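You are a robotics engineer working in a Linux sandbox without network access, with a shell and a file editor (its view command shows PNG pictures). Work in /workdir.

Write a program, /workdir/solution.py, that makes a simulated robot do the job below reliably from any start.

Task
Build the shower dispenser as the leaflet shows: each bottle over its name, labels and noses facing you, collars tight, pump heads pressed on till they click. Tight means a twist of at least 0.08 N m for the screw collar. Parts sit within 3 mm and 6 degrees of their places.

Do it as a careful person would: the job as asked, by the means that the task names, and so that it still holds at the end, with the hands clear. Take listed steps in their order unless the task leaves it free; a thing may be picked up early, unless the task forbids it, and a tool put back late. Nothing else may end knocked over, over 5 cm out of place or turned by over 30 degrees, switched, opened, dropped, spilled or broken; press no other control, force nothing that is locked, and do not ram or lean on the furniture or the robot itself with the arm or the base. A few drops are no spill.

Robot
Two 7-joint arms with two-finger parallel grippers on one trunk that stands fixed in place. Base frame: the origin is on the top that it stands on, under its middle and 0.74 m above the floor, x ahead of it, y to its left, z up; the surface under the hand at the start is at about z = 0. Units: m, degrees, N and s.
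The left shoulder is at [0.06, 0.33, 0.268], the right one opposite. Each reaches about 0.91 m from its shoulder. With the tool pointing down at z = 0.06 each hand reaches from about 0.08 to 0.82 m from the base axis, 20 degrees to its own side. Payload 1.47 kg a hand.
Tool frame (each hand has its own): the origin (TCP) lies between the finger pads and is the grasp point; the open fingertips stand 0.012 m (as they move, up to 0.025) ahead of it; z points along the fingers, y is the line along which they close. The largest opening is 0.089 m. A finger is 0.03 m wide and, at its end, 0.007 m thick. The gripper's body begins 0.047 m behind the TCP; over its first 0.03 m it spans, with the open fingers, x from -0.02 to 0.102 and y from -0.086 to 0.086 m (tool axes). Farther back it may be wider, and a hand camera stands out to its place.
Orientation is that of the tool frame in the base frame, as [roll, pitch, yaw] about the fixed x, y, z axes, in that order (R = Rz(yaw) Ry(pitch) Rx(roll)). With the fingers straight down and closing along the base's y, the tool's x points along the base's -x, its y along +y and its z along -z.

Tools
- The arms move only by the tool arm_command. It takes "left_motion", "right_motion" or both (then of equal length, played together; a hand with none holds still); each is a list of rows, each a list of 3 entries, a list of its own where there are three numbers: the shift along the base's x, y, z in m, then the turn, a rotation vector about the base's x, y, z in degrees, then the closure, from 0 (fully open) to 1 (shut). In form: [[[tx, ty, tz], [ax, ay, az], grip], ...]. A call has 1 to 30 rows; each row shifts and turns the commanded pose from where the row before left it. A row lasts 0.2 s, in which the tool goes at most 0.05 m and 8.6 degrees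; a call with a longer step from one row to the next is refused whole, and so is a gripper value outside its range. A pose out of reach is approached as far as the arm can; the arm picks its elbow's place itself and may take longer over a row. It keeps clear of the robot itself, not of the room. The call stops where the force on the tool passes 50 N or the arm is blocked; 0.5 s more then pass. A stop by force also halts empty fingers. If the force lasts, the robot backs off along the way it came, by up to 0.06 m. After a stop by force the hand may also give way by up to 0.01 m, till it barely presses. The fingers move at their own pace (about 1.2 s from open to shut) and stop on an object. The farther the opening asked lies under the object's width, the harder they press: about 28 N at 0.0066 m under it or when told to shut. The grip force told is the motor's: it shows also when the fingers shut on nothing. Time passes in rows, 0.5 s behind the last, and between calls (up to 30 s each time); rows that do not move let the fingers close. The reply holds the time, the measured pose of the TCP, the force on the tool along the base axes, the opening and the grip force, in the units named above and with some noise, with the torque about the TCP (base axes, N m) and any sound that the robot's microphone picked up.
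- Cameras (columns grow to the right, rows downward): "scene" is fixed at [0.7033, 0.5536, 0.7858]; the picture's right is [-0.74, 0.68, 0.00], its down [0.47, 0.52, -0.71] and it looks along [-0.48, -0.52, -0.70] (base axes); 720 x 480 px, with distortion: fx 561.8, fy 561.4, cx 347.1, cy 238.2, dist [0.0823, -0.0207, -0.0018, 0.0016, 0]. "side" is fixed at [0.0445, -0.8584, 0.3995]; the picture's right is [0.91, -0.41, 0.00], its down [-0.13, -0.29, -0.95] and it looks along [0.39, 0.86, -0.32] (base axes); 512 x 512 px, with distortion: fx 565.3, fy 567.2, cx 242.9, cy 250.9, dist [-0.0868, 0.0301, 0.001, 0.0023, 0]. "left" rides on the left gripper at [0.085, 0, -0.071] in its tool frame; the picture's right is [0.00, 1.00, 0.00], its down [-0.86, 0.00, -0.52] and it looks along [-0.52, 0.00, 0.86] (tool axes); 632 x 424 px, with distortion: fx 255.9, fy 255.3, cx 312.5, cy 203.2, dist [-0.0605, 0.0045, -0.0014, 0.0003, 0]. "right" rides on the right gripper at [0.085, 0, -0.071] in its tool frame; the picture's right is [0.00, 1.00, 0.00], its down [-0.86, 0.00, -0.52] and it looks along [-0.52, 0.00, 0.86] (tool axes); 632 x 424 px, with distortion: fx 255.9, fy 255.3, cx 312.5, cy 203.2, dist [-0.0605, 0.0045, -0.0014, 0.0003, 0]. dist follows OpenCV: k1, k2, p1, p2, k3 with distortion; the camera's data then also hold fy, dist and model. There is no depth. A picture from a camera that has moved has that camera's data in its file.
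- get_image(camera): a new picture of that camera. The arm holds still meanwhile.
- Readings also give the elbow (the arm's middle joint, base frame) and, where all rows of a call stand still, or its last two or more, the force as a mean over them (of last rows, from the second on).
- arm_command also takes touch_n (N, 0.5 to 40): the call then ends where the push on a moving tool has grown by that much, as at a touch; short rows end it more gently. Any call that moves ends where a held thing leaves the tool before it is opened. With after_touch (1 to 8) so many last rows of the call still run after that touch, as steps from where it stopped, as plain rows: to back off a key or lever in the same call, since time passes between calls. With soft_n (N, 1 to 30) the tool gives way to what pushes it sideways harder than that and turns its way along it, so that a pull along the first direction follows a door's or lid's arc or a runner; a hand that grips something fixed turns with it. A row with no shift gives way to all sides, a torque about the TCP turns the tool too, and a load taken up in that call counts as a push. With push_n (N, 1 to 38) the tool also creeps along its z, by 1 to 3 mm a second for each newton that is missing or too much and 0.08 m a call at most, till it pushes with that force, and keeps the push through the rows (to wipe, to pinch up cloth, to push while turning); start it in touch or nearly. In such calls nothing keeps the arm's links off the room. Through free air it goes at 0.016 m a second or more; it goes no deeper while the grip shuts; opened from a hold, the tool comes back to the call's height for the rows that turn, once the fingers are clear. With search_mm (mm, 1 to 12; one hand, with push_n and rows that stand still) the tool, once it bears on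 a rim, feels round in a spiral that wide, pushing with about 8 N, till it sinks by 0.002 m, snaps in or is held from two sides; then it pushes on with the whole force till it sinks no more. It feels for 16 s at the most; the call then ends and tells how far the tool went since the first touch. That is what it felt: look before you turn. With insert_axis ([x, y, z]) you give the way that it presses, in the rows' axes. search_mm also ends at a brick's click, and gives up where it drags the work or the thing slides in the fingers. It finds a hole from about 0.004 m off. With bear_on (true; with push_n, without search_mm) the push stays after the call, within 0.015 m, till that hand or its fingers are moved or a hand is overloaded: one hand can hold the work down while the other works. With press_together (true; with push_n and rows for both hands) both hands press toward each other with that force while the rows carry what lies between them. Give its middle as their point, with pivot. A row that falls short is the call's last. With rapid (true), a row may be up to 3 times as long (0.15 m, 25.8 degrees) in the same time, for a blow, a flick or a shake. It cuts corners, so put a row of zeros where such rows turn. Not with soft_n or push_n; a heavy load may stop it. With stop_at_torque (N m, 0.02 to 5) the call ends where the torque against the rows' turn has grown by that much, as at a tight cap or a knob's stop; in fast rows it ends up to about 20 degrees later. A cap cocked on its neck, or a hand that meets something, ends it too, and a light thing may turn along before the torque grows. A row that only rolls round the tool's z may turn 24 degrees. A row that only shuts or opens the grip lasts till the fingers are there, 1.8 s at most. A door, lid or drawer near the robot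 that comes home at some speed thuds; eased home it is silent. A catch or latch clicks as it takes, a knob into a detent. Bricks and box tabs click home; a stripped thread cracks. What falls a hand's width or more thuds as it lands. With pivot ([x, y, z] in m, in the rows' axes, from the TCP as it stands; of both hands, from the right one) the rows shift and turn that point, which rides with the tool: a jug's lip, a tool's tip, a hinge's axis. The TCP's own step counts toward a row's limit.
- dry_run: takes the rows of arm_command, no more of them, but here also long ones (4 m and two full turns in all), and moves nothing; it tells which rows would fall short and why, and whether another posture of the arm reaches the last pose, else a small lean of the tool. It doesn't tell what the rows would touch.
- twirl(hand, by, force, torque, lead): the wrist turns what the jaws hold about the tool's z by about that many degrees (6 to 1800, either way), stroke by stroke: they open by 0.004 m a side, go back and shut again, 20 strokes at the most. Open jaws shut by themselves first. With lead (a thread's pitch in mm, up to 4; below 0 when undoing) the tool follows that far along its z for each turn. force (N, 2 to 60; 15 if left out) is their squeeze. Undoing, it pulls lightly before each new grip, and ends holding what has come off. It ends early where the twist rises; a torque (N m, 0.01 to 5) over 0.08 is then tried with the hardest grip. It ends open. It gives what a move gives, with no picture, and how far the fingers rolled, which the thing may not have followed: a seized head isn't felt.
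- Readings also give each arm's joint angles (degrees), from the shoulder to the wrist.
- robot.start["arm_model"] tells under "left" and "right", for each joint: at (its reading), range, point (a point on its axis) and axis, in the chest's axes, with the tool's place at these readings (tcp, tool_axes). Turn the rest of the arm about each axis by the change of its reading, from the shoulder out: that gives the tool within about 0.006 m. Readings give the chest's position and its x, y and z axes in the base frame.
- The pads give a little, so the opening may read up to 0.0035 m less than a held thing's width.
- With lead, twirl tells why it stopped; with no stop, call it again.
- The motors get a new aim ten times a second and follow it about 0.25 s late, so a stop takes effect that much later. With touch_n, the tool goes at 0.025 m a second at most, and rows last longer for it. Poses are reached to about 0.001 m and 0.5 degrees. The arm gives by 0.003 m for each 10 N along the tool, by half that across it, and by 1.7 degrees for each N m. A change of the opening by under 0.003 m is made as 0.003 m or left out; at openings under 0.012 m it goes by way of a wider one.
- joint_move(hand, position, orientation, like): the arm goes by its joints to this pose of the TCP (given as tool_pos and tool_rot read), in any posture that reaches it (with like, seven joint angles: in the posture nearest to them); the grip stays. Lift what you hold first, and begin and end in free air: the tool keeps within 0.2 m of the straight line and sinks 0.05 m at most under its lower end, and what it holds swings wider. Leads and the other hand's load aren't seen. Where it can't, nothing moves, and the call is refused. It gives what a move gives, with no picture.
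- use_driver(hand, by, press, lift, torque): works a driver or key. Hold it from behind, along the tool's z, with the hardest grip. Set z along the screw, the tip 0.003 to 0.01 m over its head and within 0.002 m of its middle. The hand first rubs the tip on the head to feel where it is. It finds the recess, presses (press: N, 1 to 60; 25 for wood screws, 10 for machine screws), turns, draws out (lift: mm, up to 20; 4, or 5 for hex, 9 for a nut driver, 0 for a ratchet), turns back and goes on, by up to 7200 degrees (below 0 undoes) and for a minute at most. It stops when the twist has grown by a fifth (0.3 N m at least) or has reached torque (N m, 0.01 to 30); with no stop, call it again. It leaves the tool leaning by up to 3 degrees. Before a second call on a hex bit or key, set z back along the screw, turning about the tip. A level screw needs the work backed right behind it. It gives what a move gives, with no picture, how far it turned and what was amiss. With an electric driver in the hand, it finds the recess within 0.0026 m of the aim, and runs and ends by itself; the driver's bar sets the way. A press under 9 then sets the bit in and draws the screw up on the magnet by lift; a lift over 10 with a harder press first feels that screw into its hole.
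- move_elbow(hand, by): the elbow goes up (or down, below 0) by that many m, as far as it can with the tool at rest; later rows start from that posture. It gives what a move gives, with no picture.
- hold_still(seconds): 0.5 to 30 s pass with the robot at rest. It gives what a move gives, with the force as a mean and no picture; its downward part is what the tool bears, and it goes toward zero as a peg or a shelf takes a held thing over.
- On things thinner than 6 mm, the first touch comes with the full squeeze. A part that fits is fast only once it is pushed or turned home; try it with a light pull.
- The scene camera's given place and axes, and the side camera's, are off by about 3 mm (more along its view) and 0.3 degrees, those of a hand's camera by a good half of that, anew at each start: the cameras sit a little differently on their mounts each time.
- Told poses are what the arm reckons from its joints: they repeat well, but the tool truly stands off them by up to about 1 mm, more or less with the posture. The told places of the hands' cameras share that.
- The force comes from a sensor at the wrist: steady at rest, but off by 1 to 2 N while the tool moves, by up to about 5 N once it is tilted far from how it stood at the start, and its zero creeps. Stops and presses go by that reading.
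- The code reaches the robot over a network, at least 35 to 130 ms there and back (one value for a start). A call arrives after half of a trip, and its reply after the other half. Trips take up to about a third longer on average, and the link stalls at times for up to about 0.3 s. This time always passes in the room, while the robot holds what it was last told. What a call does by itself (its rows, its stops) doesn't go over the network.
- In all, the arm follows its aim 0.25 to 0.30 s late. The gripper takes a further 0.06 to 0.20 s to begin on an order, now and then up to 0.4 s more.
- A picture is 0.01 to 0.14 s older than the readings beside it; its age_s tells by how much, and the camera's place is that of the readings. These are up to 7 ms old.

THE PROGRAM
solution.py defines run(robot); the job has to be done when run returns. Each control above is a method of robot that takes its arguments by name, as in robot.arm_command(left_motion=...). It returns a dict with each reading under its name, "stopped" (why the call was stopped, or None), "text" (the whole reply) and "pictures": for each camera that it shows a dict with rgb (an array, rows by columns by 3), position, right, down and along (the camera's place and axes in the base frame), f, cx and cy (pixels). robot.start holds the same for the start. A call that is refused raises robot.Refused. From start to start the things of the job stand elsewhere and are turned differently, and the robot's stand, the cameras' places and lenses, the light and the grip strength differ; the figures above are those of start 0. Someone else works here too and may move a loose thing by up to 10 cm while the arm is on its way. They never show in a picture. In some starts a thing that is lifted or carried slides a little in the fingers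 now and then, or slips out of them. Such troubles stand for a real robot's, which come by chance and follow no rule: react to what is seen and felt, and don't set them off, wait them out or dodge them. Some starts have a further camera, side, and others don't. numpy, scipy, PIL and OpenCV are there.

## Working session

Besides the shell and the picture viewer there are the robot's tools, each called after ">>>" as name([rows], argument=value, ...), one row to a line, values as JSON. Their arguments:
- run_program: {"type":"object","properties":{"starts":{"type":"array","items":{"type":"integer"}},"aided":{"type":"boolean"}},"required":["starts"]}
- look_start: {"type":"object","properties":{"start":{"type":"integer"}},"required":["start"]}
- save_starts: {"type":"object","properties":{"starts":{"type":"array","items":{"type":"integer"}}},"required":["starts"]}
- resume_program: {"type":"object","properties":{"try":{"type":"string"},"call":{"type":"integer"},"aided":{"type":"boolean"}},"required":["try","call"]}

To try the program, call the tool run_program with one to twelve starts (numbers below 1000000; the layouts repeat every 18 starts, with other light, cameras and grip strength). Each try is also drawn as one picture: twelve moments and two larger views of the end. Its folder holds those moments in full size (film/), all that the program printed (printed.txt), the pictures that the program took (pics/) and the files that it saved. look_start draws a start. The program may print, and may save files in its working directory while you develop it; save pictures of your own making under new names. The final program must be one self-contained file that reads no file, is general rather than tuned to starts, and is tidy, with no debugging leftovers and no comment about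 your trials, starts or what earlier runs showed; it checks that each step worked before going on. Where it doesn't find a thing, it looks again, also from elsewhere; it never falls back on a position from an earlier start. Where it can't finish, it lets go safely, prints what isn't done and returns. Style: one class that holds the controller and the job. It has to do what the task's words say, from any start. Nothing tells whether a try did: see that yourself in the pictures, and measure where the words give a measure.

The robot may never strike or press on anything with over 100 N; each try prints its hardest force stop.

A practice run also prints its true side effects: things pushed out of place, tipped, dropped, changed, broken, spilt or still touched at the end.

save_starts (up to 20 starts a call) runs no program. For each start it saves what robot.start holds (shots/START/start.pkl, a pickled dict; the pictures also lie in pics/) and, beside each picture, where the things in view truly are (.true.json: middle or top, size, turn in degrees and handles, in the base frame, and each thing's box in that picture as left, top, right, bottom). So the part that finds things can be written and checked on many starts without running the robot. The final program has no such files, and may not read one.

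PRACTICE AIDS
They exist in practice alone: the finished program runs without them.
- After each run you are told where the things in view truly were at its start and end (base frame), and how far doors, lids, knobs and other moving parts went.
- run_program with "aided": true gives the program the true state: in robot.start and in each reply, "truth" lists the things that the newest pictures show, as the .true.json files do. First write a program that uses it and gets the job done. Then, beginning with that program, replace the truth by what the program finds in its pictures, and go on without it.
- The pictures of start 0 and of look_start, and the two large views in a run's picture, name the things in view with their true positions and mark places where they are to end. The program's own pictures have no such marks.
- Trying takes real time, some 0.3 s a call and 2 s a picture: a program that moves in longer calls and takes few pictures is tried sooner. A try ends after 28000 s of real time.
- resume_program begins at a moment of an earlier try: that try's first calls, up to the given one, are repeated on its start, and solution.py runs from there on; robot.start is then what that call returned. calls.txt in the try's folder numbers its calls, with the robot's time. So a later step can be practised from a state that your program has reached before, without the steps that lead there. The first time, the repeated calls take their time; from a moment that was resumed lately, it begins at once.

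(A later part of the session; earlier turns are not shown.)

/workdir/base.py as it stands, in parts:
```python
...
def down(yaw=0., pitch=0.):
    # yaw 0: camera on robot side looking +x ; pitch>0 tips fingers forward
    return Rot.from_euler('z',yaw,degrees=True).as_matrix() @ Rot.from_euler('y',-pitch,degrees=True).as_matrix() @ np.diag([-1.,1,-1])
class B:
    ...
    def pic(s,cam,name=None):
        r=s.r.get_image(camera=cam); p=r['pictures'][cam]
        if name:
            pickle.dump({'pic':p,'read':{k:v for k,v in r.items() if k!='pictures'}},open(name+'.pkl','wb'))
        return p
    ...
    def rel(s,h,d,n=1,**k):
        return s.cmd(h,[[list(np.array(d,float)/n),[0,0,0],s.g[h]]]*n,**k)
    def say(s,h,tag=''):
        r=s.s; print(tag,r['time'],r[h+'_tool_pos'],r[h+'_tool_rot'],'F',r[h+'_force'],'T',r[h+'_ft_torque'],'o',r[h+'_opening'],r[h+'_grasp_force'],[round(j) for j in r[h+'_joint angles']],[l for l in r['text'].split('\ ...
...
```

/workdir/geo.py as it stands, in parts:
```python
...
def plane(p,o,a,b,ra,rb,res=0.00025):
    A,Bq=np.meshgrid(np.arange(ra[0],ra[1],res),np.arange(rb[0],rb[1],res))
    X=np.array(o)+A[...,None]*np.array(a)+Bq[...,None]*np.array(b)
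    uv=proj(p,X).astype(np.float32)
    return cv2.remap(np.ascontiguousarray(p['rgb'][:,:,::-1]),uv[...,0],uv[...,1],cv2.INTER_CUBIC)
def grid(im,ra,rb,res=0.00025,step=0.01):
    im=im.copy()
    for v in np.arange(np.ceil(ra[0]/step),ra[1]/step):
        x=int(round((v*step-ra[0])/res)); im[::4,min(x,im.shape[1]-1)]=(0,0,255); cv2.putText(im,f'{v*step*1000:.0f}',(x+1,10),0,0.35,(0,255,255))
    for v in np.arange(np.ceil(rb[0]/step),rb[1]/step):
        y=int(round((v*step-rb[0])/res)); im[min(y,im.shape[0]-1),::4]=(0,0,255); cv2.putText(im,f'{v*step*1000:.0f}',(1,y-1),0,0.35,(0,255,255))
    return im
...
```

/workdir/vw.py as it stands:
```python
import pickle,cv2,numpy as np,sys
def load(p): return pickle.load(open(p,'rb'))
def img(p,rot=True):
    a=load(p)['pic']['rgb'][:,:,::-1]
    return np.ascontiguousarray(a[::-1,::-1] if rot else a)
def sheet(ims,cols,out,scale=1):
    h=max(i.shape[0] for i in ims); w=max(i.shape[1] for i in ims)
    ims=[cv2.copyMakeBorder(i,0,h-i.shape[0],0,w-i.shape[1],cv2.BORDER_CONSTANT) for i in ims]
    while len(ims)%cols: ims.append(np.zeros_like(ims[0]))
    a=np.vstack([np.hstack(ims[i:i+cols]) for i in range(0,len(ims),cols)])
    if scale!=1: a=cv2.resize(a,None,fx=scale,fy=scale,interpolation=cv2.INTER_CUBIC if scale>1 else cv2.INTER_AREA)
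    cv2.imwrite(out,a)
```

```bash
cd /workdir; cat > pr.sh <<'E'
d=${1:-$(ls -d runs/* | tail -1)}; echo $d; sed "s/'name': //g;s/'size': \[[^]]*\], //g;s/: the force on the tool changed by[^\"]*//;s/'stops so far[^']*'//" $d/printed.txt | cut -c1-${2:-300}  | grep -v ^stopped; tail -1 $d/calls.txt
E
sh pr.sh
```

```text
runs/007_start0
head 484.9 [0.3178, -0.2238, 0.0512] [-180.0, -0.5, -0.2] F [0.0, 0.2, 0.3] T [-0.02, 0.01, 0.0] o 0.024 27.8 [11, -16, 14, 168, 8, 28, 17] []
down 491.9 [0.3408, -0.0708, 0.2238] [-179.6, -0.4, -14.2] F [0.0, 0.8, 1.7] T [-0.05, -0.02, 0.0] o 0.024 28.0 [11, -19, 29, 135, 10, 62, 48] ["stopped in row 3 (right hand)"]
[([0.327, -0.067, 0.191], -106.0, 1, [0.18, 0.202]), ([0.308, -0.296, 0.019], 52.0, 0, [0.008, 0.03]), ([0.282, -0.398, 0.011], -24.0, 0, [0.0, 0.022])]
push 493.1 [0.3405, -0.0706, 0.2238] [-179.7, 0.0, -14.2] F [0.5, 0.2, 3.9] T [-0.03, -0.02, 0.0] o 0.024 28.1 [11, -19, 29, 135, 10, 62, 48] []
push 494.1 [0.341, -0.0705, 0.2237] [-179.6, -0.1, -14.2] F [-0.1, 0.2, 7.3] T [-0.06, -0.01, 0.0] o 0.024 27.4 [11, -19, 29, 135, 10, 62, 48] []
push 495.1 [0.3413, -0.0701, 0.2233] [-179.6, -0.1, -14.3] F [-0.3, -0.5, 10.1] T [-0.12, 0.02, 0.0] o 0.024 27.7 [11, -19, 29, 135, 10, 62, 48] []
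push 496.1 [0.3412, -0.0704, 0.2223] [-179.6, -0.1, -14.2] F [-0.8, -0.3, 11.2] T [-0.05, 0.04, 0.0] o 0.024 27.5 [11, -19, 29, 135, 10, 62, 48] []
push 497.1 [0.3416, -0.0699, 0.2218] [-179.5, -0.2, -14.2] F [-1.2, -0.5, 14.2] T [-0.1, 0.08, 0.0] o 0.024 27.9 [11, -19, 29, 135, 10, 62, 48] []
push 498.1 [0.3416, -0.0696, 0.2214] [-179.4, -0.3, -14.3] F [-1.4, -0.8, 17.2] T [-0.14, 0.02, 0.0] o 0.024 27.8 [11, -19, 29, 135, 10, 62, 48] []
push 499.1 [0.3425, -0.0695, 0.2209] [-179.4, -0.3, -14.2] F [-2.3, -0.7, 18.8] T [-0.12, 0.06, 0.0] o 0.024 28.0 [11, -19, 29, 135, 10, 61, 48] []
push 500.1 [0.343, -0.0688, 0.2205] [-179.3, -0.4, -14.3] F [-2.5, -1.6, 22.5] T [-0.15, 0.09, 0.01] o 0.024 27.5 [11, -19, 29, 135, 10, 61, 48] []
push 501.1 [0.343, -0.0685, 0.2201] [-179.2, -0.5, -14.3] F [-2.4, -2.5, 25.2] T [-0.16, 0.11, 0.0] o 0.024 28.1 [11, -19, 29, 135, 10, 61, 48] []
[([0.329, -0.065, 0.188], -106.0, 1, [0.176, 0.199]), ([0.308, -0.296, 0.019], 52.0, 0, [0.008, 0.03]), ([0.282, -0.398, 0.011], -24.0, 0, [0.0, 0.022])]
[([0.327, -0.067, 0.188], -105.0, 2, [0.177, 0.2]), ([0.308, -0.296, 0.019], 52.0, 0, [0.008, 0.03]), ([0.282, -0.398, 0.011], -24.0, 0, [0.0, 0.022])]
head 513.1 [0.2957, -0.287, 0.0427] [-180.0, -0.4, -38.0] F [0.3, 1.1, 2.9] T [0.0, -0.06, 0.01] o 0.024 28.6 [2, -23, 12, 175, 10, 27, 42] []
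down 525.2 [0.3568, -0.0059, 0.2072] [179.9, 0.0, 166.0] F [0.1, 0.3, 0.6] T [-0.07, 0.04, 0.01] o 0.0 17.8 [49, -4, -1, 126, 0, 59, -118] ["stopped in row 10 (right hand)"]
[([0.327, -0.067, 0.188], -105.0, 2, [0.177, 0.2]), ([0.372, -0.263, 0.019], 75.0, 180, [0.008, 0.03]), ([0.282, -0.398, 0.011], -24.0, 0, [0.0, 0.022])]
search 542.6 [0.3573, -0.0033, 0.2074] [179.7, 0.2, 166.0] F [-0.6, -1.0, 8.1] T [-0.09, 0.03, 0.0] o 0.0 17.7 [48, -4, -1, 125, 0, 58, -118] ['the right tool went since the first touch: [-0.0002, 0.0023, 0.0001]']
[([0.327, -0.067, 0.188], -105.0, 2, [0.177, 0.2]), ([0.372, -0.263, 0.019], 75.0, 180, [0.008, 0.03]), ([0.282, -0.398, 0.011], -24.0, 0, [0.0, 0.022])]
[([0.327, -0.067, 0.188], -105.0, 2, [0.177, 0.2]), ([0.372, -0.263, 0.019], 75.0, 180, [0.008, 0.03]), ([0.282, -0.398, 0.011], -24.0, 0, [0.0, 0.022])]
 554.7 [0.2998, 0.1392, 0.4503] [179.4, 58.8, 89.3] F [-0.2, 1.1, 0.3] T [0.01, 0.02, 0.06] o 0.0888 0.0 [-28, -48, 11, 136, 66, 108, 80] []
272 564.8 s get_image
```

```bash
cd /workdir
python3 -c "
from vw import *
d='runs/007_start0/'
sheet([img(d+k+'.pkl')[:,100:532] for k in 'h0b h0c h0f h1b g0 g1 g2 g3'.split()],4,'v/a.png',1.1)"
```

```text
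(no output)
```

View /workdir/v/a.png

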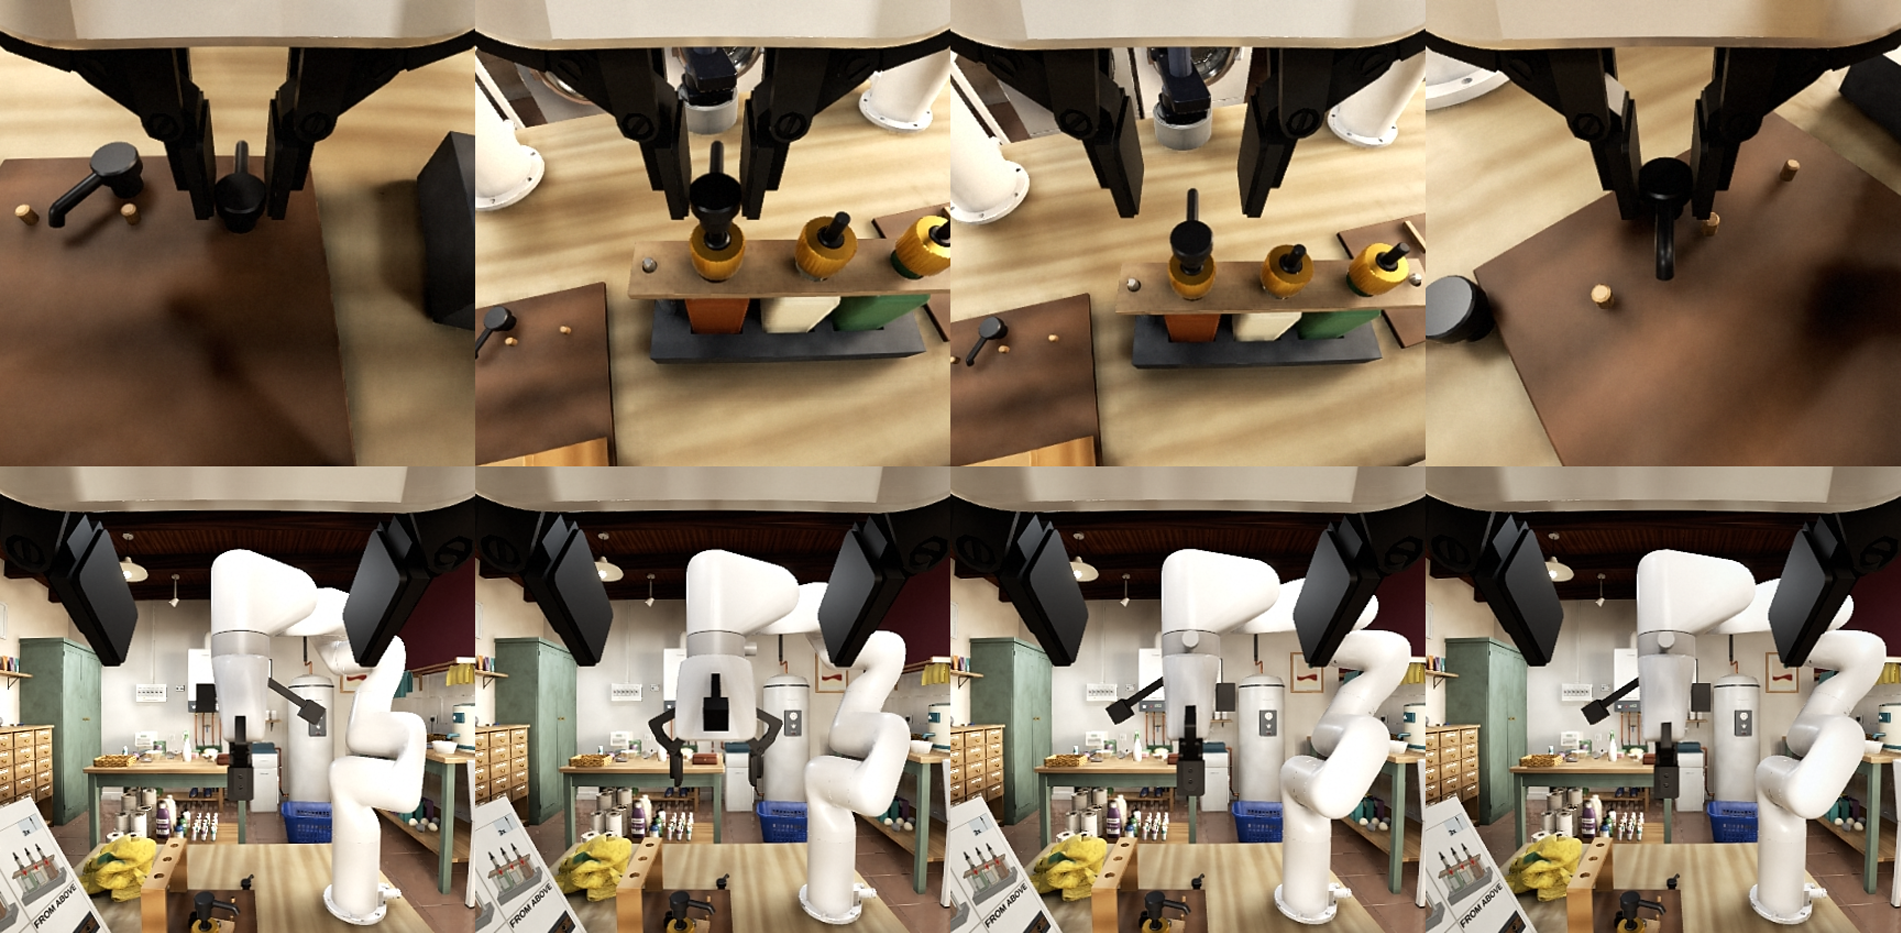

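```bash
cd /workdir; python3 -c "
from vw import *; from geo import *
from scipy.spatial.transform import Rotation as Rot
d='runs/007_start0/'
ims=[]
for k,ax in (('g0',0),('g1',1),('g4',1)):
    D=load(d+k+'.pkl'); r=D['read']; R=Rot.from_euler('xyz',r['right_tool_rot'],degrees=True).as_matrix()
    ra=(-.11,.12); rb=(-.30,.035)
    ims.append(grid(plane(D['pic'],r['right_tool_pos'],R[:,ax],R[:,2],ra,rb,0.0005),ra,rb,0.0005,0.02))
cv2.imwrite('v/a.png',np.hstack(ims))
"
```

```text
Traceback (most recent call last):
  File "<string>", line 7, in <module>
    D=load(d+k+'.pkl'); r=D['read']; R=Rot.from_euler('xyz',r['right_tool_rot'],degrees=True).as_matrix()
                                                            ~^^^^^^^^^^^^^^^^^^
KeyError: 'right_tool_rot'
```

View /workdir/v/a.png

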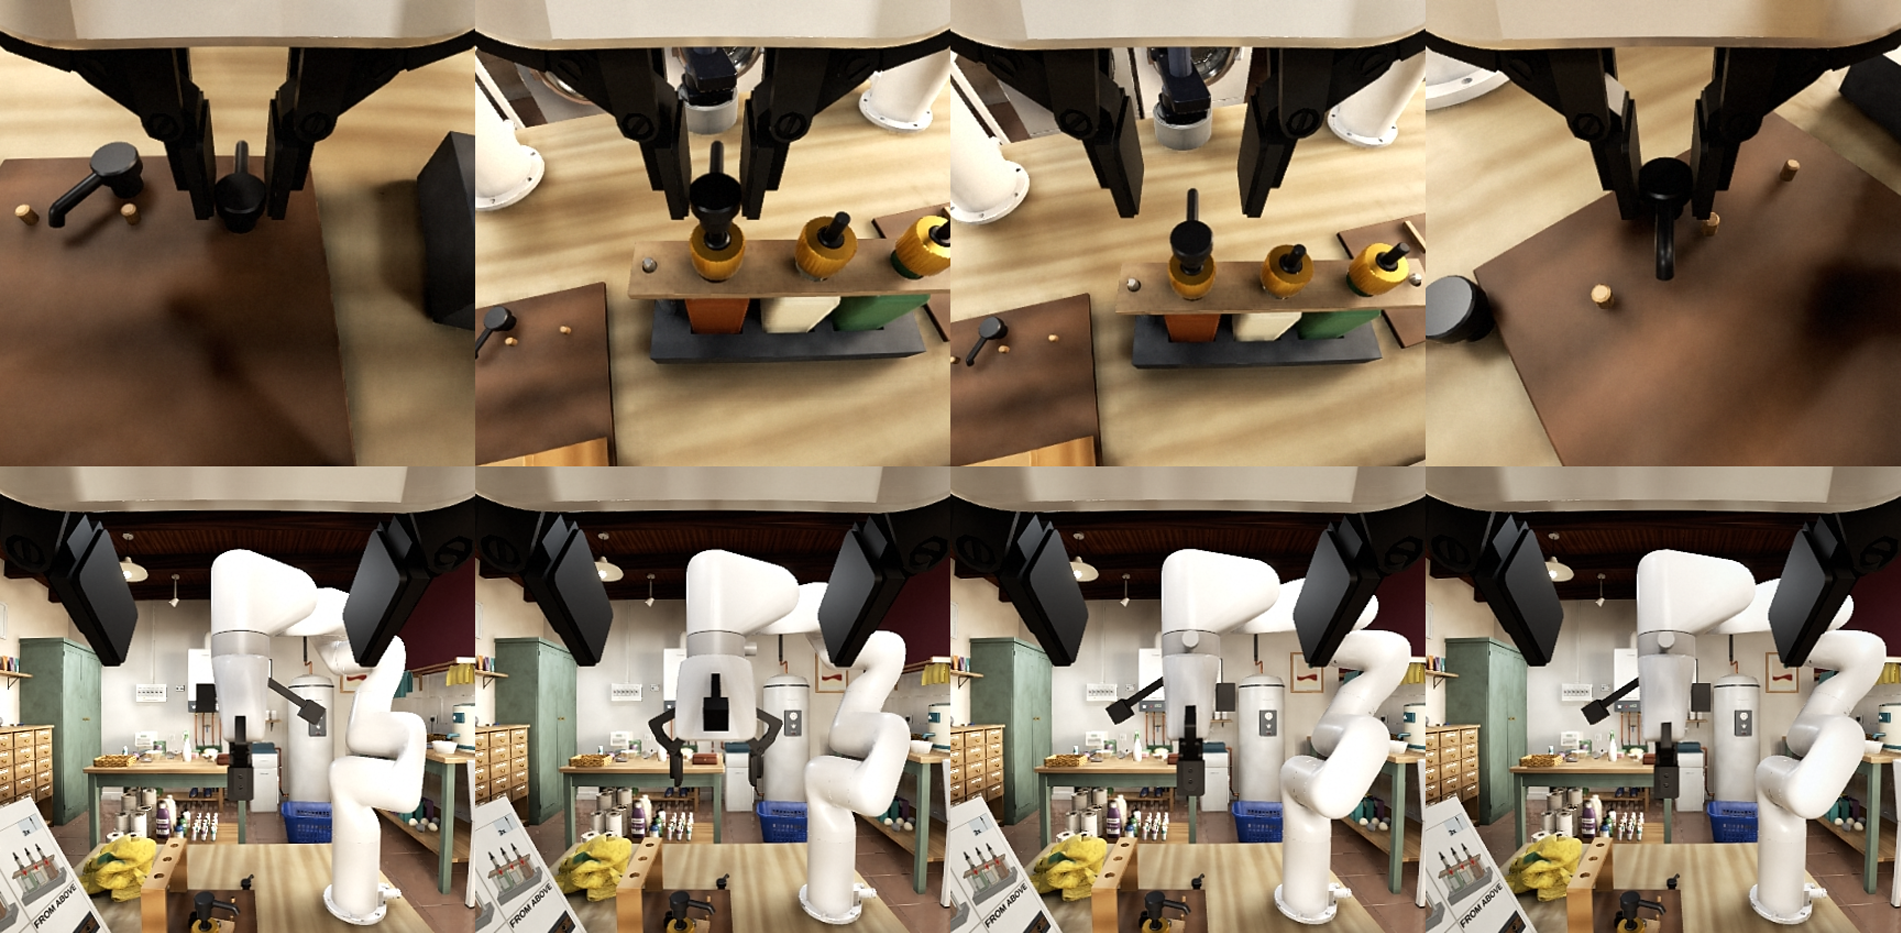

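```bash
cd /workdir; python3 -c "
from vw import *; from geo import *; from base import down
d='runs/007_start0/'
ims=[]
for k,ax,y in (('g0',0,0),('g1',1,-90),('g4',1,-270)):
    D=load(d+k+'.pkl'); R=down(y)
    ra=(-.11,.12); rb=(-.30,.035)
    ims.append(grid(plane(D['pic'],[0.3,-0.12,0.33],R[:,ax],R[:,2],ra,rb,0.0005),ra,rb,0.0005,0.02))
print(list(D['read']))
cv2.imwrite('v/c.png',np.hstack(ims))
"
```

```text
['stopped', 'text', 'taken', 'truth']
```

View /workdir/v/c.png

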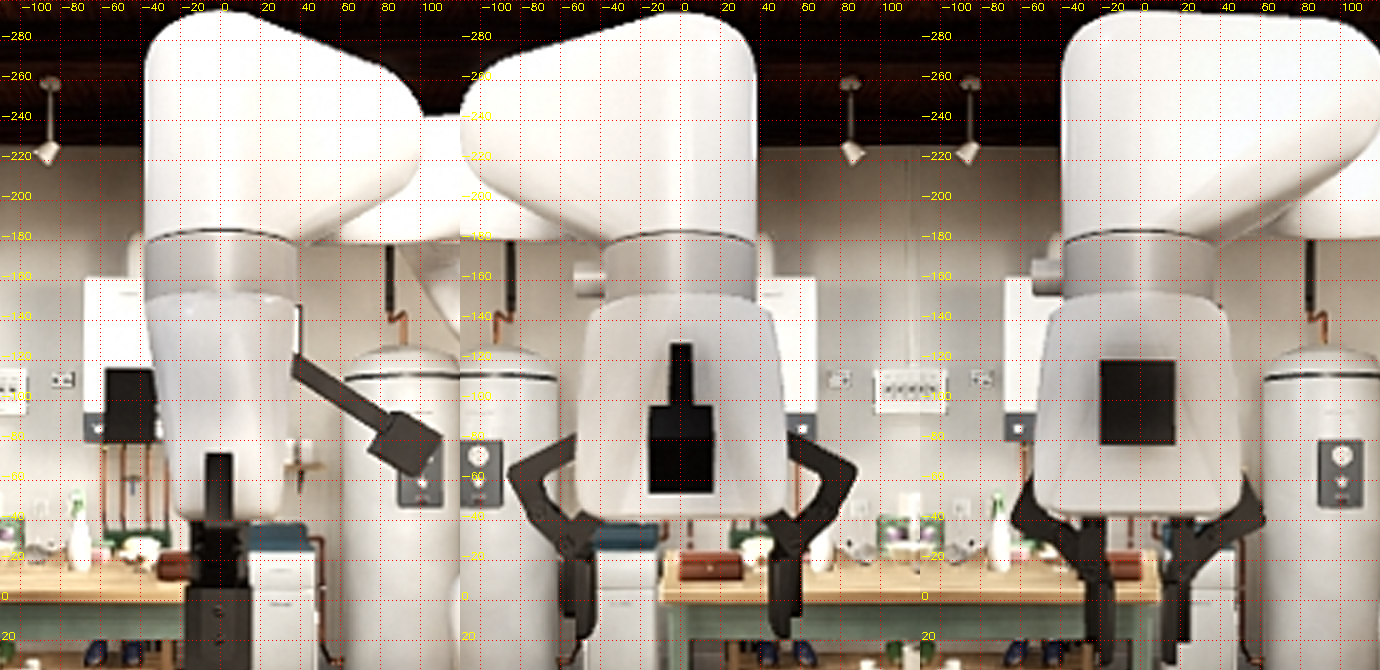

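```bash
cd /workdir
cat > kin.py <<'E'
import numpy as np
from scipy.spatial.transform import Rotation
def skew(a): return np.array([[0,-a[2],a[1]],[a[2],0,-a[0]],[-a[1],a[0],0.]])
class K:
    def __init__(s,start,h):
        m=start['arm_model'][h]; C=np.array(start['chest axes']).T; c=np.array(start['chest position'])
        s.at=np.radians(m['at']); s.lim=np.radians(m['range']); s.pt=np.array(m['point'])@C.T+c
        s.ax=np.array(m['axis'])@C.T; s.ax/=np.linalg.norm(s.ax,axis=1,keepdims=True)
        s.S=np.array([skew(a) for a in s.ax]); s.S2=s.S@s.S
        s.p=C@m['tcp']+c; s.R=C@np.array(m['tool_axes']).T
    def fk(s,q):
        d=q-s.at; E=np.eye(3)+np.sin(d)[:,None,None]*s.S+(1-np.cos(d))[:,None,None]*s.S2
        R=np.eye(3); t=np.zeros(3); P=[];A=[]
        for i in range(7):
            P.append(R@s.pt[i]+t); A.append(R@s.ax[i]); R=R@E[i]; t=P[-1]-R@s.pt[i]
        return R@s.p+t,R@s.R,np.array(P),np.array(A)
    def ik(s,p,R,q0,w=(1,1,.15,1,1,1,1)):
        q=q0.copy(); W=np.array(w)
        for it in range(60):
            pp,RR,P,A=s.fk(q); e=np.r_[p-pp,0.3*Rotation.from_matrix(R@RR.T).as_rotvec()]
            if np.linalg.norm(e)<3e-4: return q
            J=np.vstack([np.cross(A,pp-P).T,0.3*A.T])*W
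            dq=W*(J.T@np.linalg.solve(J@J.T+2e-4*np.eye(6),e)); q=q+dq*min(1,0.5/np.abs(dq).max())
            q[[4,6]]=(q[[4,6]]+np.pi)%(2*np.pi)-np.pi
        return None
    def nat(s,p,R):
        az=np.arctan2(p[1]-s.pt[0,1],p[0]-s.pt[0,0]); q=np.radians([0,-10,0,125,0,60,0.]); q[0]=az*s.ax[0,2]
        _,R0,_,A=s.fk(q); q[6]=np.arctan2(np.cross(R0[:,0],R[:,0])@A[6],R0[:,0]@R[:,0])
        return s.ik(np.array(p),R,q)
E
cat base.py kin.py > solution.py; cat >> solution.py <<'E'
def run(robot):
    import time
    b=B(robot); k={h:K(robot.start,h) for h in ('left','right')}
    def jm(h,p,R):
        q=k[h].nat(np.array(p,float),R); t=b.s['time']; q0=b.s[h+'_joint angles']
        try: b.s=robot.joint_move(hand=h,position=list(p),orientation=list(Rot.from_matrix(R).as_euler('xyz',degrees=True)),like=list(np.degrees(q)))
        except robot.Refused as e: print('refused',e); return
        print('like',np.degrees(q).round(),'dq',np.abs(np.degrees(q)-q0).max().round(),'dt',round(b.s['time']-t,1)); b.say(h)
    jm('right',[0.3,-0.45,0.35],down(180)); jm('left',[0.3,0.45,0.35],down(180)); b.pic('left','a0'); b.pic('right','a1')
    jm('left',[0.3,0.1,0.25],down(200,15)); b.pic('left','a2'); jm('left',[0.15,0.17,0.25],down(-90,10));b.pic('left','a3')
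    jm('left',[0.35,0.0,0.25],down(90))
    for d in ([.0005,0,0],[.0005,0,0],[-.0005,0,0],[-.001,0,0],[0,.0005,0],[0,-.001,0],[0,0,-.02],[0,0,-.001],[0,0,0],[0,0,0]):
        b.rel('left',d); print(d,b.s['left_tool_pos'],b.s['left_tool_rot'],b.s['time'])
    b.rel('left',[0,0.1,0],3); b.say('left'); b.rel('left',[0,0,0]); b.say('left');  b.rel('left',[0,0,0]); b.say('left')
    jm('left',[0.35,0.03,0.35],down(-90,90)); jm('right',[0.35,-0.03,0.35],down(90,90)); b.pic('left','a4'); b.pic('scene','a5')
    jm('right',[0.35,0.2,0.35],down(90,0))
    jm('right',[0.3,-0.3,0.35],down(180)); jm('left',[0.3,0.3,0.35],down(180))
    print(robot.dry_run(right_motion=[[[-0.123,-0.062,0],[0,0,0],0],[[0,0,-0.31],[0,0,0],0]])['text'])
    print(robot.dry_run(right_motion=[[[-0.05,0,0],[0,0,0],0],[[0,0,-0.31],[0,0,0],0]]))
    for a in (10,20,30,40):
        print(a,robot.dry_run(right_motion=[[[-0.123,-0.062,0],[0,a,0],0],[[0,0,-0.31],[0,0,0],0]])['text'])
E
```

```text
(no output)
```

>>> run_program(starts=[3,4,5])

```text
start 3: the program ran to its end; ended at 40 s after 35 calls; force stops 0; side effects: none; picture: runs/008_start3/film.png
truly, at the start (base frame, m): slate holder middle [0.253, 0.003, 0.068], turned -85.0 degrees; square green bottle middle [0.291, 0.3, 0.076], turned -23.0 degrees; square cream bottle middle [0.286, 0.379, 0.076], turned 149.0 degrees; square brown bottle middle [0.393, 0.349, 0.068], turned 125.0 degrees; locking bar middle [0.215, 0.29, 0.02], turned -90.0 degrees; dip-tube pump middle [0.34, -0.225, 0.088], turned -90.0 degrees; dip-tube pump middle [0.34, -0.28, 0.088], turned -90.0 degrees; dip-tube pump middle [0.34, -0.335, 0.088], turned -90.0 degrees; screw collar middle [0.266, -0.179, 0.017], turned -151.0 degrees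; pump head middle [0.202, -0.225, 0.019], turned -90.0 degrees; screw collar middle [0.27, -0.28, 0.019], turned -90.0 degrees; pump head middle [0.202, -0.28, 0.019], turned -90.0 degrees; screw collar middle [0.281, -0.334, 0.019], turned 57.0 degrees; pump head middle [0.177, -0.362, 0.019], turned -99.0 degrees; dispenser leaflet middle [0.506, -0.012, 0.133], turned -93.0 degrees; yellow t-shirt middle [0.506, -0.441, 0.031], its own corners (two of the hem, then the upper outer ends) [[0.474, -0.453, 0.009], [0.5, -0.46, 0.001], [0.564, -0.528, 0.001], [0.479, -0.342, 0.002]], the middle of its top edge [0.55, -0.425, 0.002], 22% lying open
truly, at the end (base frame, m): slate holder middle [0.253, 0.003, 0.068], turned -85.0 degrees; square green bottle middle [0.291, 0.3, 0.076], turned -23.0 degrees; square cream bottle middle [0.286, 0.379, 0.076], turned 149.0 degrees; square brown bottle middle [0.393, 0.349, 0.068], turned 125.0 degrees; locking bar middle [0.215, 0.29, 0.02], turned -90.0 degrees; dip-tube pump middle [0.34, -0.225, 0.088], turned -90.0 degrees; dip-tube pump middle [0.34, -0.28, 0.088], turned -90.0 degrees; dip-tube pump middle [0.34, -0.335, 0.088], turned -90.0 degrees; screw collar middle [0.266, -0.179, 0.017], turned -151.0 degrees; pump head middle [0.202, -0.225, 0.019], turned -90.0 degrees; screw collar middle [0.27, -0.28, 0.019], turned -90.0 degrees; pump head middle [0.202, -0.28, 0.019], turned -90.0 degrees; screw collar middle [0.281, -0.334, 0.019], turned 57.0 degrees; pump head middle [0.177, -0.362, 0.019], turned -99.0 degrees; pump board middle [0.27, -0.28, 0.065], turned -90.0 degrees; bottle board middle [0.26, 0.29, 0.008], turned -90.0 degrees
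0.0] 19.8
[-0.001, 0, 0] [0.35, 0.0002, 0.2504] [179.9, -0.2, -90.0] 20.6
[0, 0.0005, 0] [0.3491, 0.0004, 0.2504] [179.9, -0.2, -90.0] 21.5
[0, -0.001, 0] [0.3497, -0.001, 0.2501] [179.9, -0.2, -90.0] 22.3
[0, 0, -0.02] [0.3494, -0.0004, 0.2302] [179.9, -0.2, -90.0] 23.1
[0, 0, -0.001] [0.3494, -0.0003, 0.2287] [179.9, -0.2, -90.0] 24.0
[0, 0, 0] [0.3494, -0.0004, 0.2289] [179.9, -0.2, -90.0] 24.8
[0, 0, 0] [0.3494, -0.0004, 0.2289] [179.9, -0.2, -90.0] 25.6
 26.9 [0.3493, 0.0997, 0.2286] [-179.9, -0.2, -90.0] F [0.0, -0.6, -0.2] T [0.09, -0.02, 0.03] o 0.0888 0.0 [44, -19, -5, 136, -2, 63, -50] []
 27.8 [0.3493, 0.0993, 0.2283] [-179.9, 0.0, -90.1] F [0.0, -0.1, 0.1] T [0.01, 0.0, 0.01] o 0.0888 0.0 [44, -19, -5, 136, -2, 63, -50] []
 28.6 [0.3492, 0.0993, 0.2283] [-179.9, 0.0, -90.1] F [0.2, 0.1, 0.1] T [-0.01, 0.02, 0.01] o 0.0888 0.2 [44, -19, -5, 136, -2, 63, -50] []
like [ 19. -25.  -5. 154.  97.  78.  50.] dq 100.0 dt 2.8
 31.4 [0.3506, 0.0303, 0.3503] [-136.6, 89.8, 133.2] F [3.1, 0.5, -1.0] T [-0.15, -0.02, -0.41] o 0.0888 0.2 [19, -25, -6, 154, 97, 78, 50] []
like [ 19. -25.  -5. 154.  97.  78.  50.] dq 98.0 dt 2.7
 34.1 [0.35, -0.03, 0.3499] [-11.6, 90.0, 78.3] F [-0.2, -0.5, 0.3] T [-0.07, 0.07, -0.04] o 0.0888 0.0 [19, -25, -5, 154, 98, 78, 50] []
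refused it found no way there; nothing moved
like [  7. -46.  -0. 134.   0.  92.   7.] dq 97.0 dt 3.0
 37.1 [0.3, -0.3009, 0.3508] [179.8, -0.2, -0.1] F [0.0, 0.0, 0.0] T [-0.02, 0.01, 0.0] o 0.0888 0.2 [7, -46, 0, 134, 0, 92, 7] []
like [  7. -46.  -0. 134.  -0.  92.   7.] dq 97.0 dt 2.7
 39.8 [0.2998, 0.3001, 0.3502] [-180.0, 0.0, 0.1] F [0.1, 0.2, 0.2] T [-0.04, 0.01, 0.01] o 0.0888 0.0 [7, -46, 0, 134, 0, 92, 7] []
right hand would fall short: row 2 (row 2: the arm would meet the robot's body; short by 0.104 m and 0.0 degrees; no clear posture reaches the last pose from here; it does with the tool turned by [-11.0, 11.0, 0.0] degrees about the base axes)
{'stopped': None, 'text': 'every row is in reach', 'every row is in reach': '', 'pictures': {}}
10 right hand would fall short: row 2 (row 2: joint 2, 4 at its end (1 is at the shoulder); short by 0.007 m and 0.0 degrees; another posture of the arm reaches the last pose)
20 every row is in reach
30 every row is in reach
40 every row is in reach

start 4: the program ran to its end; ended at 38 s after 35 calls; force stops 0; side effects: none; picture: runs/008_start4/film.png
truly, at the start (base frame, m): slate holder middle [0.371, -0.07, 0.068], turned -77.0 degrees; square green bottle middle [0.377, 0.132, 0.076], turned 76.0 degrees; square cream bottle middle [0.457, 0.287, 0.023], turned -27.0 degrees; square brown bottle middle [0.442, 0.213, 0.068], turned 10.0 degrees; locking bar middle [0.265, 0.24, 0.02], turned -90.0 degrees; dip-tube pump middle [0.39, -0.275, 0.088], turned -90.0 degrees; dip-tube pump middle [0.39, -0.33, 0.088], turned -90.0 degrees; dip-tube pump middle [0.39, -0.385, 0.088], turned -90.0 degrees; screw collar middle [0.338, -0.245, 0.019], turned 77.0 degrees; pump head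 middle [0.265, -0.17, 0.011], turned 6.0 degrees; screw collar middle [0.32, -0.33, 0.019], turned -90.0 degrees; pump head middle [0.245, -0.351, 0.019], turned -117.0 degrees; screw collar middle [0.262, -0.436, 0.016], turned 163.0 degrees; pump head middle [0.169, -0.23, 0.011], turned -5.0 degrees; pump board middle [0.32, -0.33, 0.065], turned -90.0 degrees; dispenser leaflet middle [0.571, -0.078, 0.133], turned -91.0 degrees
truly, at the end (base frame, m): slate holder middle [0.371, -0.07, 0.068], turned -77.0 degrees; square green bottle middle [0.377, 0.132, 0.076], turned 76.0 degrees; square cream bottle middle [0.457, 0.287, 0.023], turned -27.0 degrees; square brown bottle middle [0.442, 0.213, 0.068], turned 10.0 degrees; locking bar middle [0.265, 0.24, 0.02], turned -90.0 degrees; dip-tube pump middle [0.39, -0.275, 0.088], turned -90.0 degrees; dip-tube pump middle [0.39, -0.33, 0.088], turned -90.0 degrees; dip-tube pump middle [0.39, -0.385, 0.088], turned -90.0 degrees; screw collar middle [0.338, -0.245, 0.019], turned 77.0 degrees; pump head middle [0.265, -0.17, 0.011], turned 6.0 degrees; screw collar middle [0.32, -0.33, 0.019], turned -90.0 degrees; pump head middle [0.245, -0.351, 0.019], turned -117.0 degrees; screw collar middle [0.262, -0.436, 0.016], turned 163.0 degrees; pump head middle [0.169, -0.23, 0.011], turned -5.0 degrees; pump board middle [0.32, -0.33, 0.065], turned -90.0 degrees; bottle board middle [0.31, 0.24, 0.008], turned -90.0 degrees
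 18.2
[-0.001, 0, 0] [0.3501, -0.0005, 0.2499] [179.8, -0.1, -90.0] 19.0
[0, 0.0005, 0] [0.3501, 0.0008, 0.2498] [179.8, -0.1, -90.0] 19.8
[0, -0.001, 0] [0.3489, -0.0005, 0.2498] [179.8, -0.1, -90.0] 20.6
[0, 0, -0.02] [0.3493, -0.0002, 0.2303] [179.8, -0.1, -90.0] 21.4
[0, 0, -0.001] [0.3495, -0.0003, 0.2288] [179.8, -0.1, -90.0] 22.2
[0, 0, 0] [0.3495, -0.0004, 0.229] [179.8, -0.1, -90.0] 23.0
[0, 0, 0] [0.3495, -0.0004, 0.229] [179.8, -0.1, -90.0] 23.8
 25.2 [0.3496, 0.0999, 0.2289] [179.8, -0.2, -89.9] F [-0.3, 0.0, 0.0] T [0.0, -0.04, 0.0] o 0.0888 0.0 [44, -19, -5, 136, -2, 63, -50] []
 26.0 [0.3497, 0.0994, 0.2289] [179.8, -0.1, -90.0] F [-0.3, 0.0, 0.1] T [0.0, -0.03, 0.01] o 0.0888 0.0 [44, -19, -5, 136, -2, 63, -50] []
 26.8 [0.3496, 0.0994, 0.2288] [179.8, -0.1, -90.0] F [-0.2, -0.1, 0.1] T [0.01, -0.03, 0.0] o 0.0888 0.0 [44, -19, -5, 136, -2, 63, -50] []
like [ 19. -25.  -5. 154.  97.  78.  50.] dq 100.0 dt 2.7
 29.5 [0.3501, 0.0304, 0.3497] [-79.4, 89.8, -169.4] F [0.9, 0.1, 0.5] T [0.06, 0.0, -0.14] o 0.0888 0.1 [19, -25, -6, 154, 97, 78, 50] []
like [ 19. -25.  -5. 154.  97.  78.  50.] dq 98.0 dt 2.7
 32.2 [0.3499, -0.0299, 0.3499] [-135.0, 89.9, -45.0] F [-0.1, -0.1, -0.4] T [0.06, 0.01, 0.0] o 0.0888 0.0 [19, -25, -5, 154, 97, 78, 50] []
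refused it found no way there; nothing moved
like [  7. -46.   0. 134.  -0.  92.   7.] dq 97.0 dt 3.0
 35.2 [0.2997, -0.3004, 0.3503] [-179.9, -0.1, 0.0] F [0.0, 0.0, 0.0] T [0.0, 0.01, -0.01] o 0.0888 0.0 [7, -46, 0, 134, 0, 92, 7] []
like [  7. -46.  -0. 134.  -0.  92.   7.] dq 97.0 dt 2.7
 37.9 [0.2997, 0.3003, 0.35] [-180.0, -0.1, -0.1] F [-0.1, 0.0, -0.2] T [0.0, -0.01, 0.01] o 0.0888 0.1 [7, -46, 0, 134, 0, 92, 7] []
right hand would fall short: row 2 (row 2: the arm would meet the robot's body; short by 0.104 m and 0.0 degrees; no clear posture reaches the last pose from here; it does with the tool turned by [-11.0, 11.0, 0.0] degrees about the base axes)
{'stopped': None, 'text': 'every row is in reach', 'every row is in reach': '', 'pictures': {}}
10 right hand would fall short: row 2 (row 2: joint 2, 4 at its end (1 is at the shoulder); short by 0.007 m and 0.0 degrees; another posture of the arm reaches the last pose)
20 every row is in reach
30 every row is in reach
40 every row is in reach

start 5: the program ran to its end; ended at 40 s after 35 calls; force stops 0; side effects: none; picture: runs/008_start5/film.png
truly, at the start (base frame, m): slate holder middle [0.281, -0.005, 0.068], turned 29.0 degrees; square green bottle middle [0.441, 0.278, 0.068], turned 21.0 degrees; square cream bottle middle [0.351, 0.411, 0.076], turned -90.0 degrees; square brown bottle middle [0.441, 0.423, 0.068], turned -17.0 degrees; locking bar middle [0.265, 0.326, 0.02], turned -90.0 degrees; dip-tube pump middle [0.39, -0.175, 0.088], turned -90.0 degrees; dip-tube pump middle [0.39, -0.23, 0.088], turned -90.0 degrees; dip-tube pump middle [0.39, -0.285, 0.088], turned -90.0 degrees; screw collar middle [0.32, -0.175, 0.019], turned -90.0 degrees; pump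 head middle [0.252, -0.175, 0.019], turned -90.0 degrees; screw collar middle [0.32, -0.23, 0.019], turned -90.0 degrees; pump head middle [0.252, -0.23, 0.019], turned -90.0 degrees; screw collar middle [0.334, -0.303, 0.019], turned 140.0 degrees; pump head middle [0.199, -0.337, 0.009], turned -98.0 degrees; pump board middle [0.32, -0.23, 0.065], turned -90.0 degrees; dispenser leaflet middle [0.552, -0.035, 0.133], turned -85.0 degrees
truly, at the end (base frame, m): slate holder middle [0.281, -0.005, 0.068], turned 29.0 degrees; square green bottle middle [0.441, 0.278, 0.068], turned 21.0 degrees; square cream bottle middle [0.351, 0.411, 0.076], turned -90.0 degrees; square brown bottle middle [0.441, 0.423, 0.068], turned -17.0 degrees; locking bar middle [0.265, 0.326, 0.02], turned -90.0 degrees; dip-tube pump middle [0.39, -0.175, 0.088], turned -90.0 degrees; dip-tube pump middle [0.39, -0.23, 0.088], turned -90.0 degrees; dip-tube pump middle [0.39, -0.285, 0.088], turned -90.0 degrees; screw collar middle [0.32, -0.175, 0.019], turned -90.0 degrees; pump head middle [0.252, -0.175, 0.019], turned -90.0 degrees; screw collar middle [0.32, -0.23, 0.019], turned -90.0 degrees; pump head middle [0.252, -0.23, 0.019], turned -90.0 degrees; screw collar middle [0.334, -0.303, 0.019], turned 140.0 degrees; pump head middle [0.199, -0.337, 0.009], turned -98.0 degrees; pump board middle [0.32, -0.23, 0.065], turned -90.0 degrees; bottle board middle [0.31, 0.326, 0.008], turned -90.0 degrees
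-90.0] 18.7
[-0.001, 0, 0] [0.3499, -0.0001, 0.2499] [-180.0, 0.0, -90.0] 19.6
[0, 0.0005, 0] [0.3491, 0.0004, 0.2499] [-180.0, 0.0, -90.0] 20.5
[0, -0.001, 0] [0.3494, -0.001, 0.2498] [-180.0, 0.0, -90.0] 21.3
[0, 0, -0.02] [0.3497, -0.0004, 0.2298] [-180.0, 0.0, -90.0] 22.2
[0, 0, -0.001] [0.3495, -0.0001, 0.2288] [-180.0, 0.0, -90.0] 23.1
[0, 0, 0] [0.3495, -0.0002, 0.2289] [-180.0, 0.0, -90.0] 23.9
[0, 0, 0] [0.3495, -0.0002, 0.2289] [-180.0, 0.0, -90.0] 24.8
 26.0 [0.3492, 0.0996, 0.2287] [-180.0, -0.2, -90.0] F [-0.1, 0.0, 0.0] T [0.0, -0.02, 0.0] o 0.0888 0.1 [45, -19, -6, 136, -2, 63, -50] []
 26.9 [0.3492, 0.0994, 0.2289] [-180.0, 0.0, -90.0] F [-0.2, -0.1, 0.1] T [0.02, -0.02, 0.0] o 0.0888 0.1 [45, -19, -6, 136, -2, 63, -50] []
 27.8 [0.3492, 0.0994, 0.2288] [-180.0, -0.1, -90.0] F [-0.1, -0.2, 0.1] T [0.03, -0.01, 0.0] o 0.0888 0.1 [45, -19, -6, 136, -2, 63, -50] []
like [ 19. -25.  -5. 154.  97.  78.  50.] dq 99.0 dt 2.8
 30.6 [0.3503, 0.0296, 0.35] [-171.2, 89.8, 98.9] F [0.0, 0.2, -0.1] T [0.02, 0.02, 0.02] o 0.0888 0.1 [19, -25, -6, 154, 97, 77, 50] []
like [ 19. -25.  -5. 154.  97.  78.  50.] dq 98.0 dt 2.8
 33.4 [0.3496, -0.0299, 0.3495] [-147.3, 90.0, -57.4] F [1.8, 0.6, 0.8] T [-0.13, 0.02, 0.2] o 0.0888 0.1 [19, -25, -5, 154, 98, 78, 50] []
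refused it found no way there; nothing moved
like [  7. -46.  -0. 134.   0.  92.   7.] dq 98.0 dt 3.1
 36.5 [0.2998, -0.3004, 0.3499] [-179.8, 0.0, -0.2] F [0.0, 0.0, 0.1] T [0.0, 0.0, 0.0] o 0.0888 0.1 [7, -46, 0, 134, 0, 92, 7] []
like [  7. -46.  -0. 134.  -0.  92.   7.] dq 97.0 dt 2.7
 39.2 [0.3005, 0.2999, 0.3501] [-180.0, 0.1, 0.1] F [0.1, -0.2, 0.1] T [0.04, 0.01, 0.0] o 0.0888 0.0 [7, -46, 0, 134, 0, 92, 7] []
right hand would fall short: row 2 (row 2: the arm would meet the robot's body; short by 0.104 m and 0.0 degrees; no clear posture reaches the last pose from here; it does with the tool turned by [-11.0, 11.0, 0.0] degrees about the base axes)
{'stopped': None, 'text': 'every row is in reach', 'every row is in reach': '', 'pictures': {}}
10 right hand would fall short: row 2 (row 2: joint 2, 4 at its end (1 is at the shoulder); short by 0.007 m and 0.0 degrees; another posture of the arm reaches the last pose)
20 every row is in reach
30 every row is in reach
40 every row is in reach
```

```bash
cd /workdir; sh pr.sh runs/008_start3; ls -l --time-style=full-iso runs/0{08,09,10}*/printed.txt
```

```text
runs/008_start3
like [-27. -41.   0. 132.   0.  89. -27.] dq 180.0 dt 4.3
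 4.3 [0.3002, -0.45, 0.3502] [179.9, -0.1, -0.1] F [0.1, 0.2, -0.1] T [-0.04, 0.02, 0.0] o 0.0888 0.0 [-25, -41, -1, 132, -1, 89, -26] []
like [-27. -41.  -0. 132.  -0.  89. -27.] dq 124.0 dt 3.3
 7.6 [0.2997, 0.45, 0.3498] [179.9, 0.1, 0.0] F [0.1, 0.0, 0.0] T [-0.01, 0.01, 0.01] o 0.0888 0.1 [-26, -41, 0, 132, 0, 89, -26] []
like [ 36. -21.  -0. 134.  13.  76.  51.] dq 78.0 dt 2.5
 10.1 [0.2997, 0.0996, 0.2497] [-179.9, 14.9, 20.1] F [0.2, -0.1, -0.2] T [0.03, 0.05, 0.01] o 0.0888 0.0 [34, -21, 1, 134, 13, 76, 51] []
like [ 53. -74.  -0. 163.   6.  83. 143.] dq 92.0 dt 2.7
 12.8 [0.1501, 0.1704, 0.2494] [179.9, 10.1, 90.1] F [0.7, -0.2, -0.1] T [0.03, 0.09, 0.0] o 0.0888 0.0 [54, -75, -1, 163, 5, 83, 144] []
like [ 49.  -7.   0. 121.  -0.  66. -41.] dq 185.0 dt 4.5
 17.3 [0.3503, 0.0001, 0.2502] [179.9, -0.2, -90.1] F [0.1, 0.0, -0.1] T [-0.01, 0.02, 0.0] o 0.0888 0.0 [49, -7, 0, 120, 0, 66, -42] []
[0.0005, 0, 0] [0.3502, 0.0002, 0.2504] [179.9, -0.2, -90.0] 18.2
[0.0005, 0, 0] [0.351, -0.0001, 0.2505] [179.9, -0.2, -90.0] 19.0
[-0.0005, 0, 0] [0.3509, -0.0002, 0.2505] [179.9, -0.2, -90.0] 19.8
[-0.001, 0, 0] [0.35, 0.0002, 0.2504] [179.9, -0.2, -90.0] 20.6
[0, 0.0005, 0] [0.3491, 0.0004, 0.2504] [179.9, -0.2, -90.0] 21.5
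[0, -0.001, 0] [0.3497, -0.001, 0.2501] [179.9, -0.2, -90.0] 22.3
[0, 0, -0.02] [0.3494, -0.0004, 0.2302] [179.9, -0.2, -90.0] 23.1
[0, 0, -0.001] [0.3494, -0.0003, 0.2287] [179.9, -0.2, -90.0] 24.0
[0, 0, 0] [0.3494, -0.0004, 0.2289] [179.9, -0.2, -90.0] 24.8
[0, 0, 0] [0.3494, -0.0004, 0.2289] [179.9, -0.2, -90.0] 25.6
 26.9 [0.3493, 0.0997, 0.2286] [-179.9, -0.2, -90.0] F [0.0, -0.6, -0.2] T [0.09, -0.02, 0.03] o 0.0888 0.0 [44, -19, -5, 136, -2, 63, -50] []
 27.8 [0.3493, 0.0993, 0.2283] [-179.9, 0.0, -90.1] F [0.0, -0.1, 0.1] T [0.01, 0.0, 0.01] o 0.0888 0.0 [44, -19, -5, 136, -2, 63, -50] []
 28.6 [0.3492, 0.0993, 0.2283] [-179.9, 0.0, -90.1] F [0.2, 0.1, 0.1] T [-0.01, 0.02, 0.01] o 0.0888 0.2 [44, -19, -5, 136, -2, 63, -50] []
like [ 19. -25.  -5. 154.  97.  78.  50.] dq 100.0 dt 2.8
 31.4 [0.3506, 0.0303, 0.3503] [-136.6, 89.8, 133.2] F [3.1, 0.5, -1.0] T [-0.15, -0.02, -0.41] o 0.0888 0.2 [19, -25, -6, 154, 97, 78, 50] []
like [ 19. -25.  -5. 154.  97.  78.  50.] dq 98.0 dt 2.7
 34.1 [0.35, -0.03, 0.3499] [-11.6, 90.0, 78.3] F [-0.2, -0.5, 0.3] T [-0.07, 0.07, -0.04] o 0.0888 0.0 [19, -25, -5, 154, 98, 78, 50] []
refused it found no way there; nothing moved
like [  7. -46.  -0. 134.   0.  92.   7.] dq 97.0 dt 3.0
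 37.1 [0.3, -0.3009, 0.3508] [179.8, -0.2, -0.1] F [0.0, 0.0, 0.0] T [-0.02, 0.01, 0.0] o 0.0888 0.2 [7, -46, 0, 134, 0, 92, 7] []
like [  7. -46.  -0. 134.  -0.  92.   7.] dq 97.0 dt 2.7
 39.8 [0.2998, 0.3001, 0.3502] [-180.0, 0.0, 0.1] F [0.1, 0.2, 0.2] T [-0.04, 0.01, 0.01] o 0.0888 0.0 [7, -46, 0, 134, 0, 92, 7] []
right hand would fall short: row 2 (row 2: the arm would meet the robot's body; short by 0.104 m and 0.0 degrees; no clear posture reaches the last pose from here; it does with the tool turned by [-11.0, 11.0, 0.0] degrees about the base axes)
{'stopped': None, 'text': 'every row is in reach', 'every row is in reach': '', 'pictures': {}}
10 right hand would fall short: row 2 (row 2: joint 2, 4 at its end (1 is at the shoulder); short by 0.007 m and 0.0 degrees; another posture of the arm reaches the last pose)
20 every row is in reach
30 every row is in reach
40 every row is in reach
34 40.3 s dry_run
-rw-r--r-- 1 agent agent 3663 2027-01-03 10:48:01.633574017 +0000 runs/008_start3/printed.txt
-rw-r--r-- 1 agent agent 3676 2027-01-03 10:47:59.511796519 +0000 runs/008_start4/printed.txt
-rw-r--r-- 1 agent agent 3654 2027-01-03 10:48:00.858916083 +0000 runs/008_start5/printed.txtls: cannot access 'runs/009*/printed.txt': No such file or directory
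ls: cannot access 'runs/010*/printed.txt': No such file or directory
```

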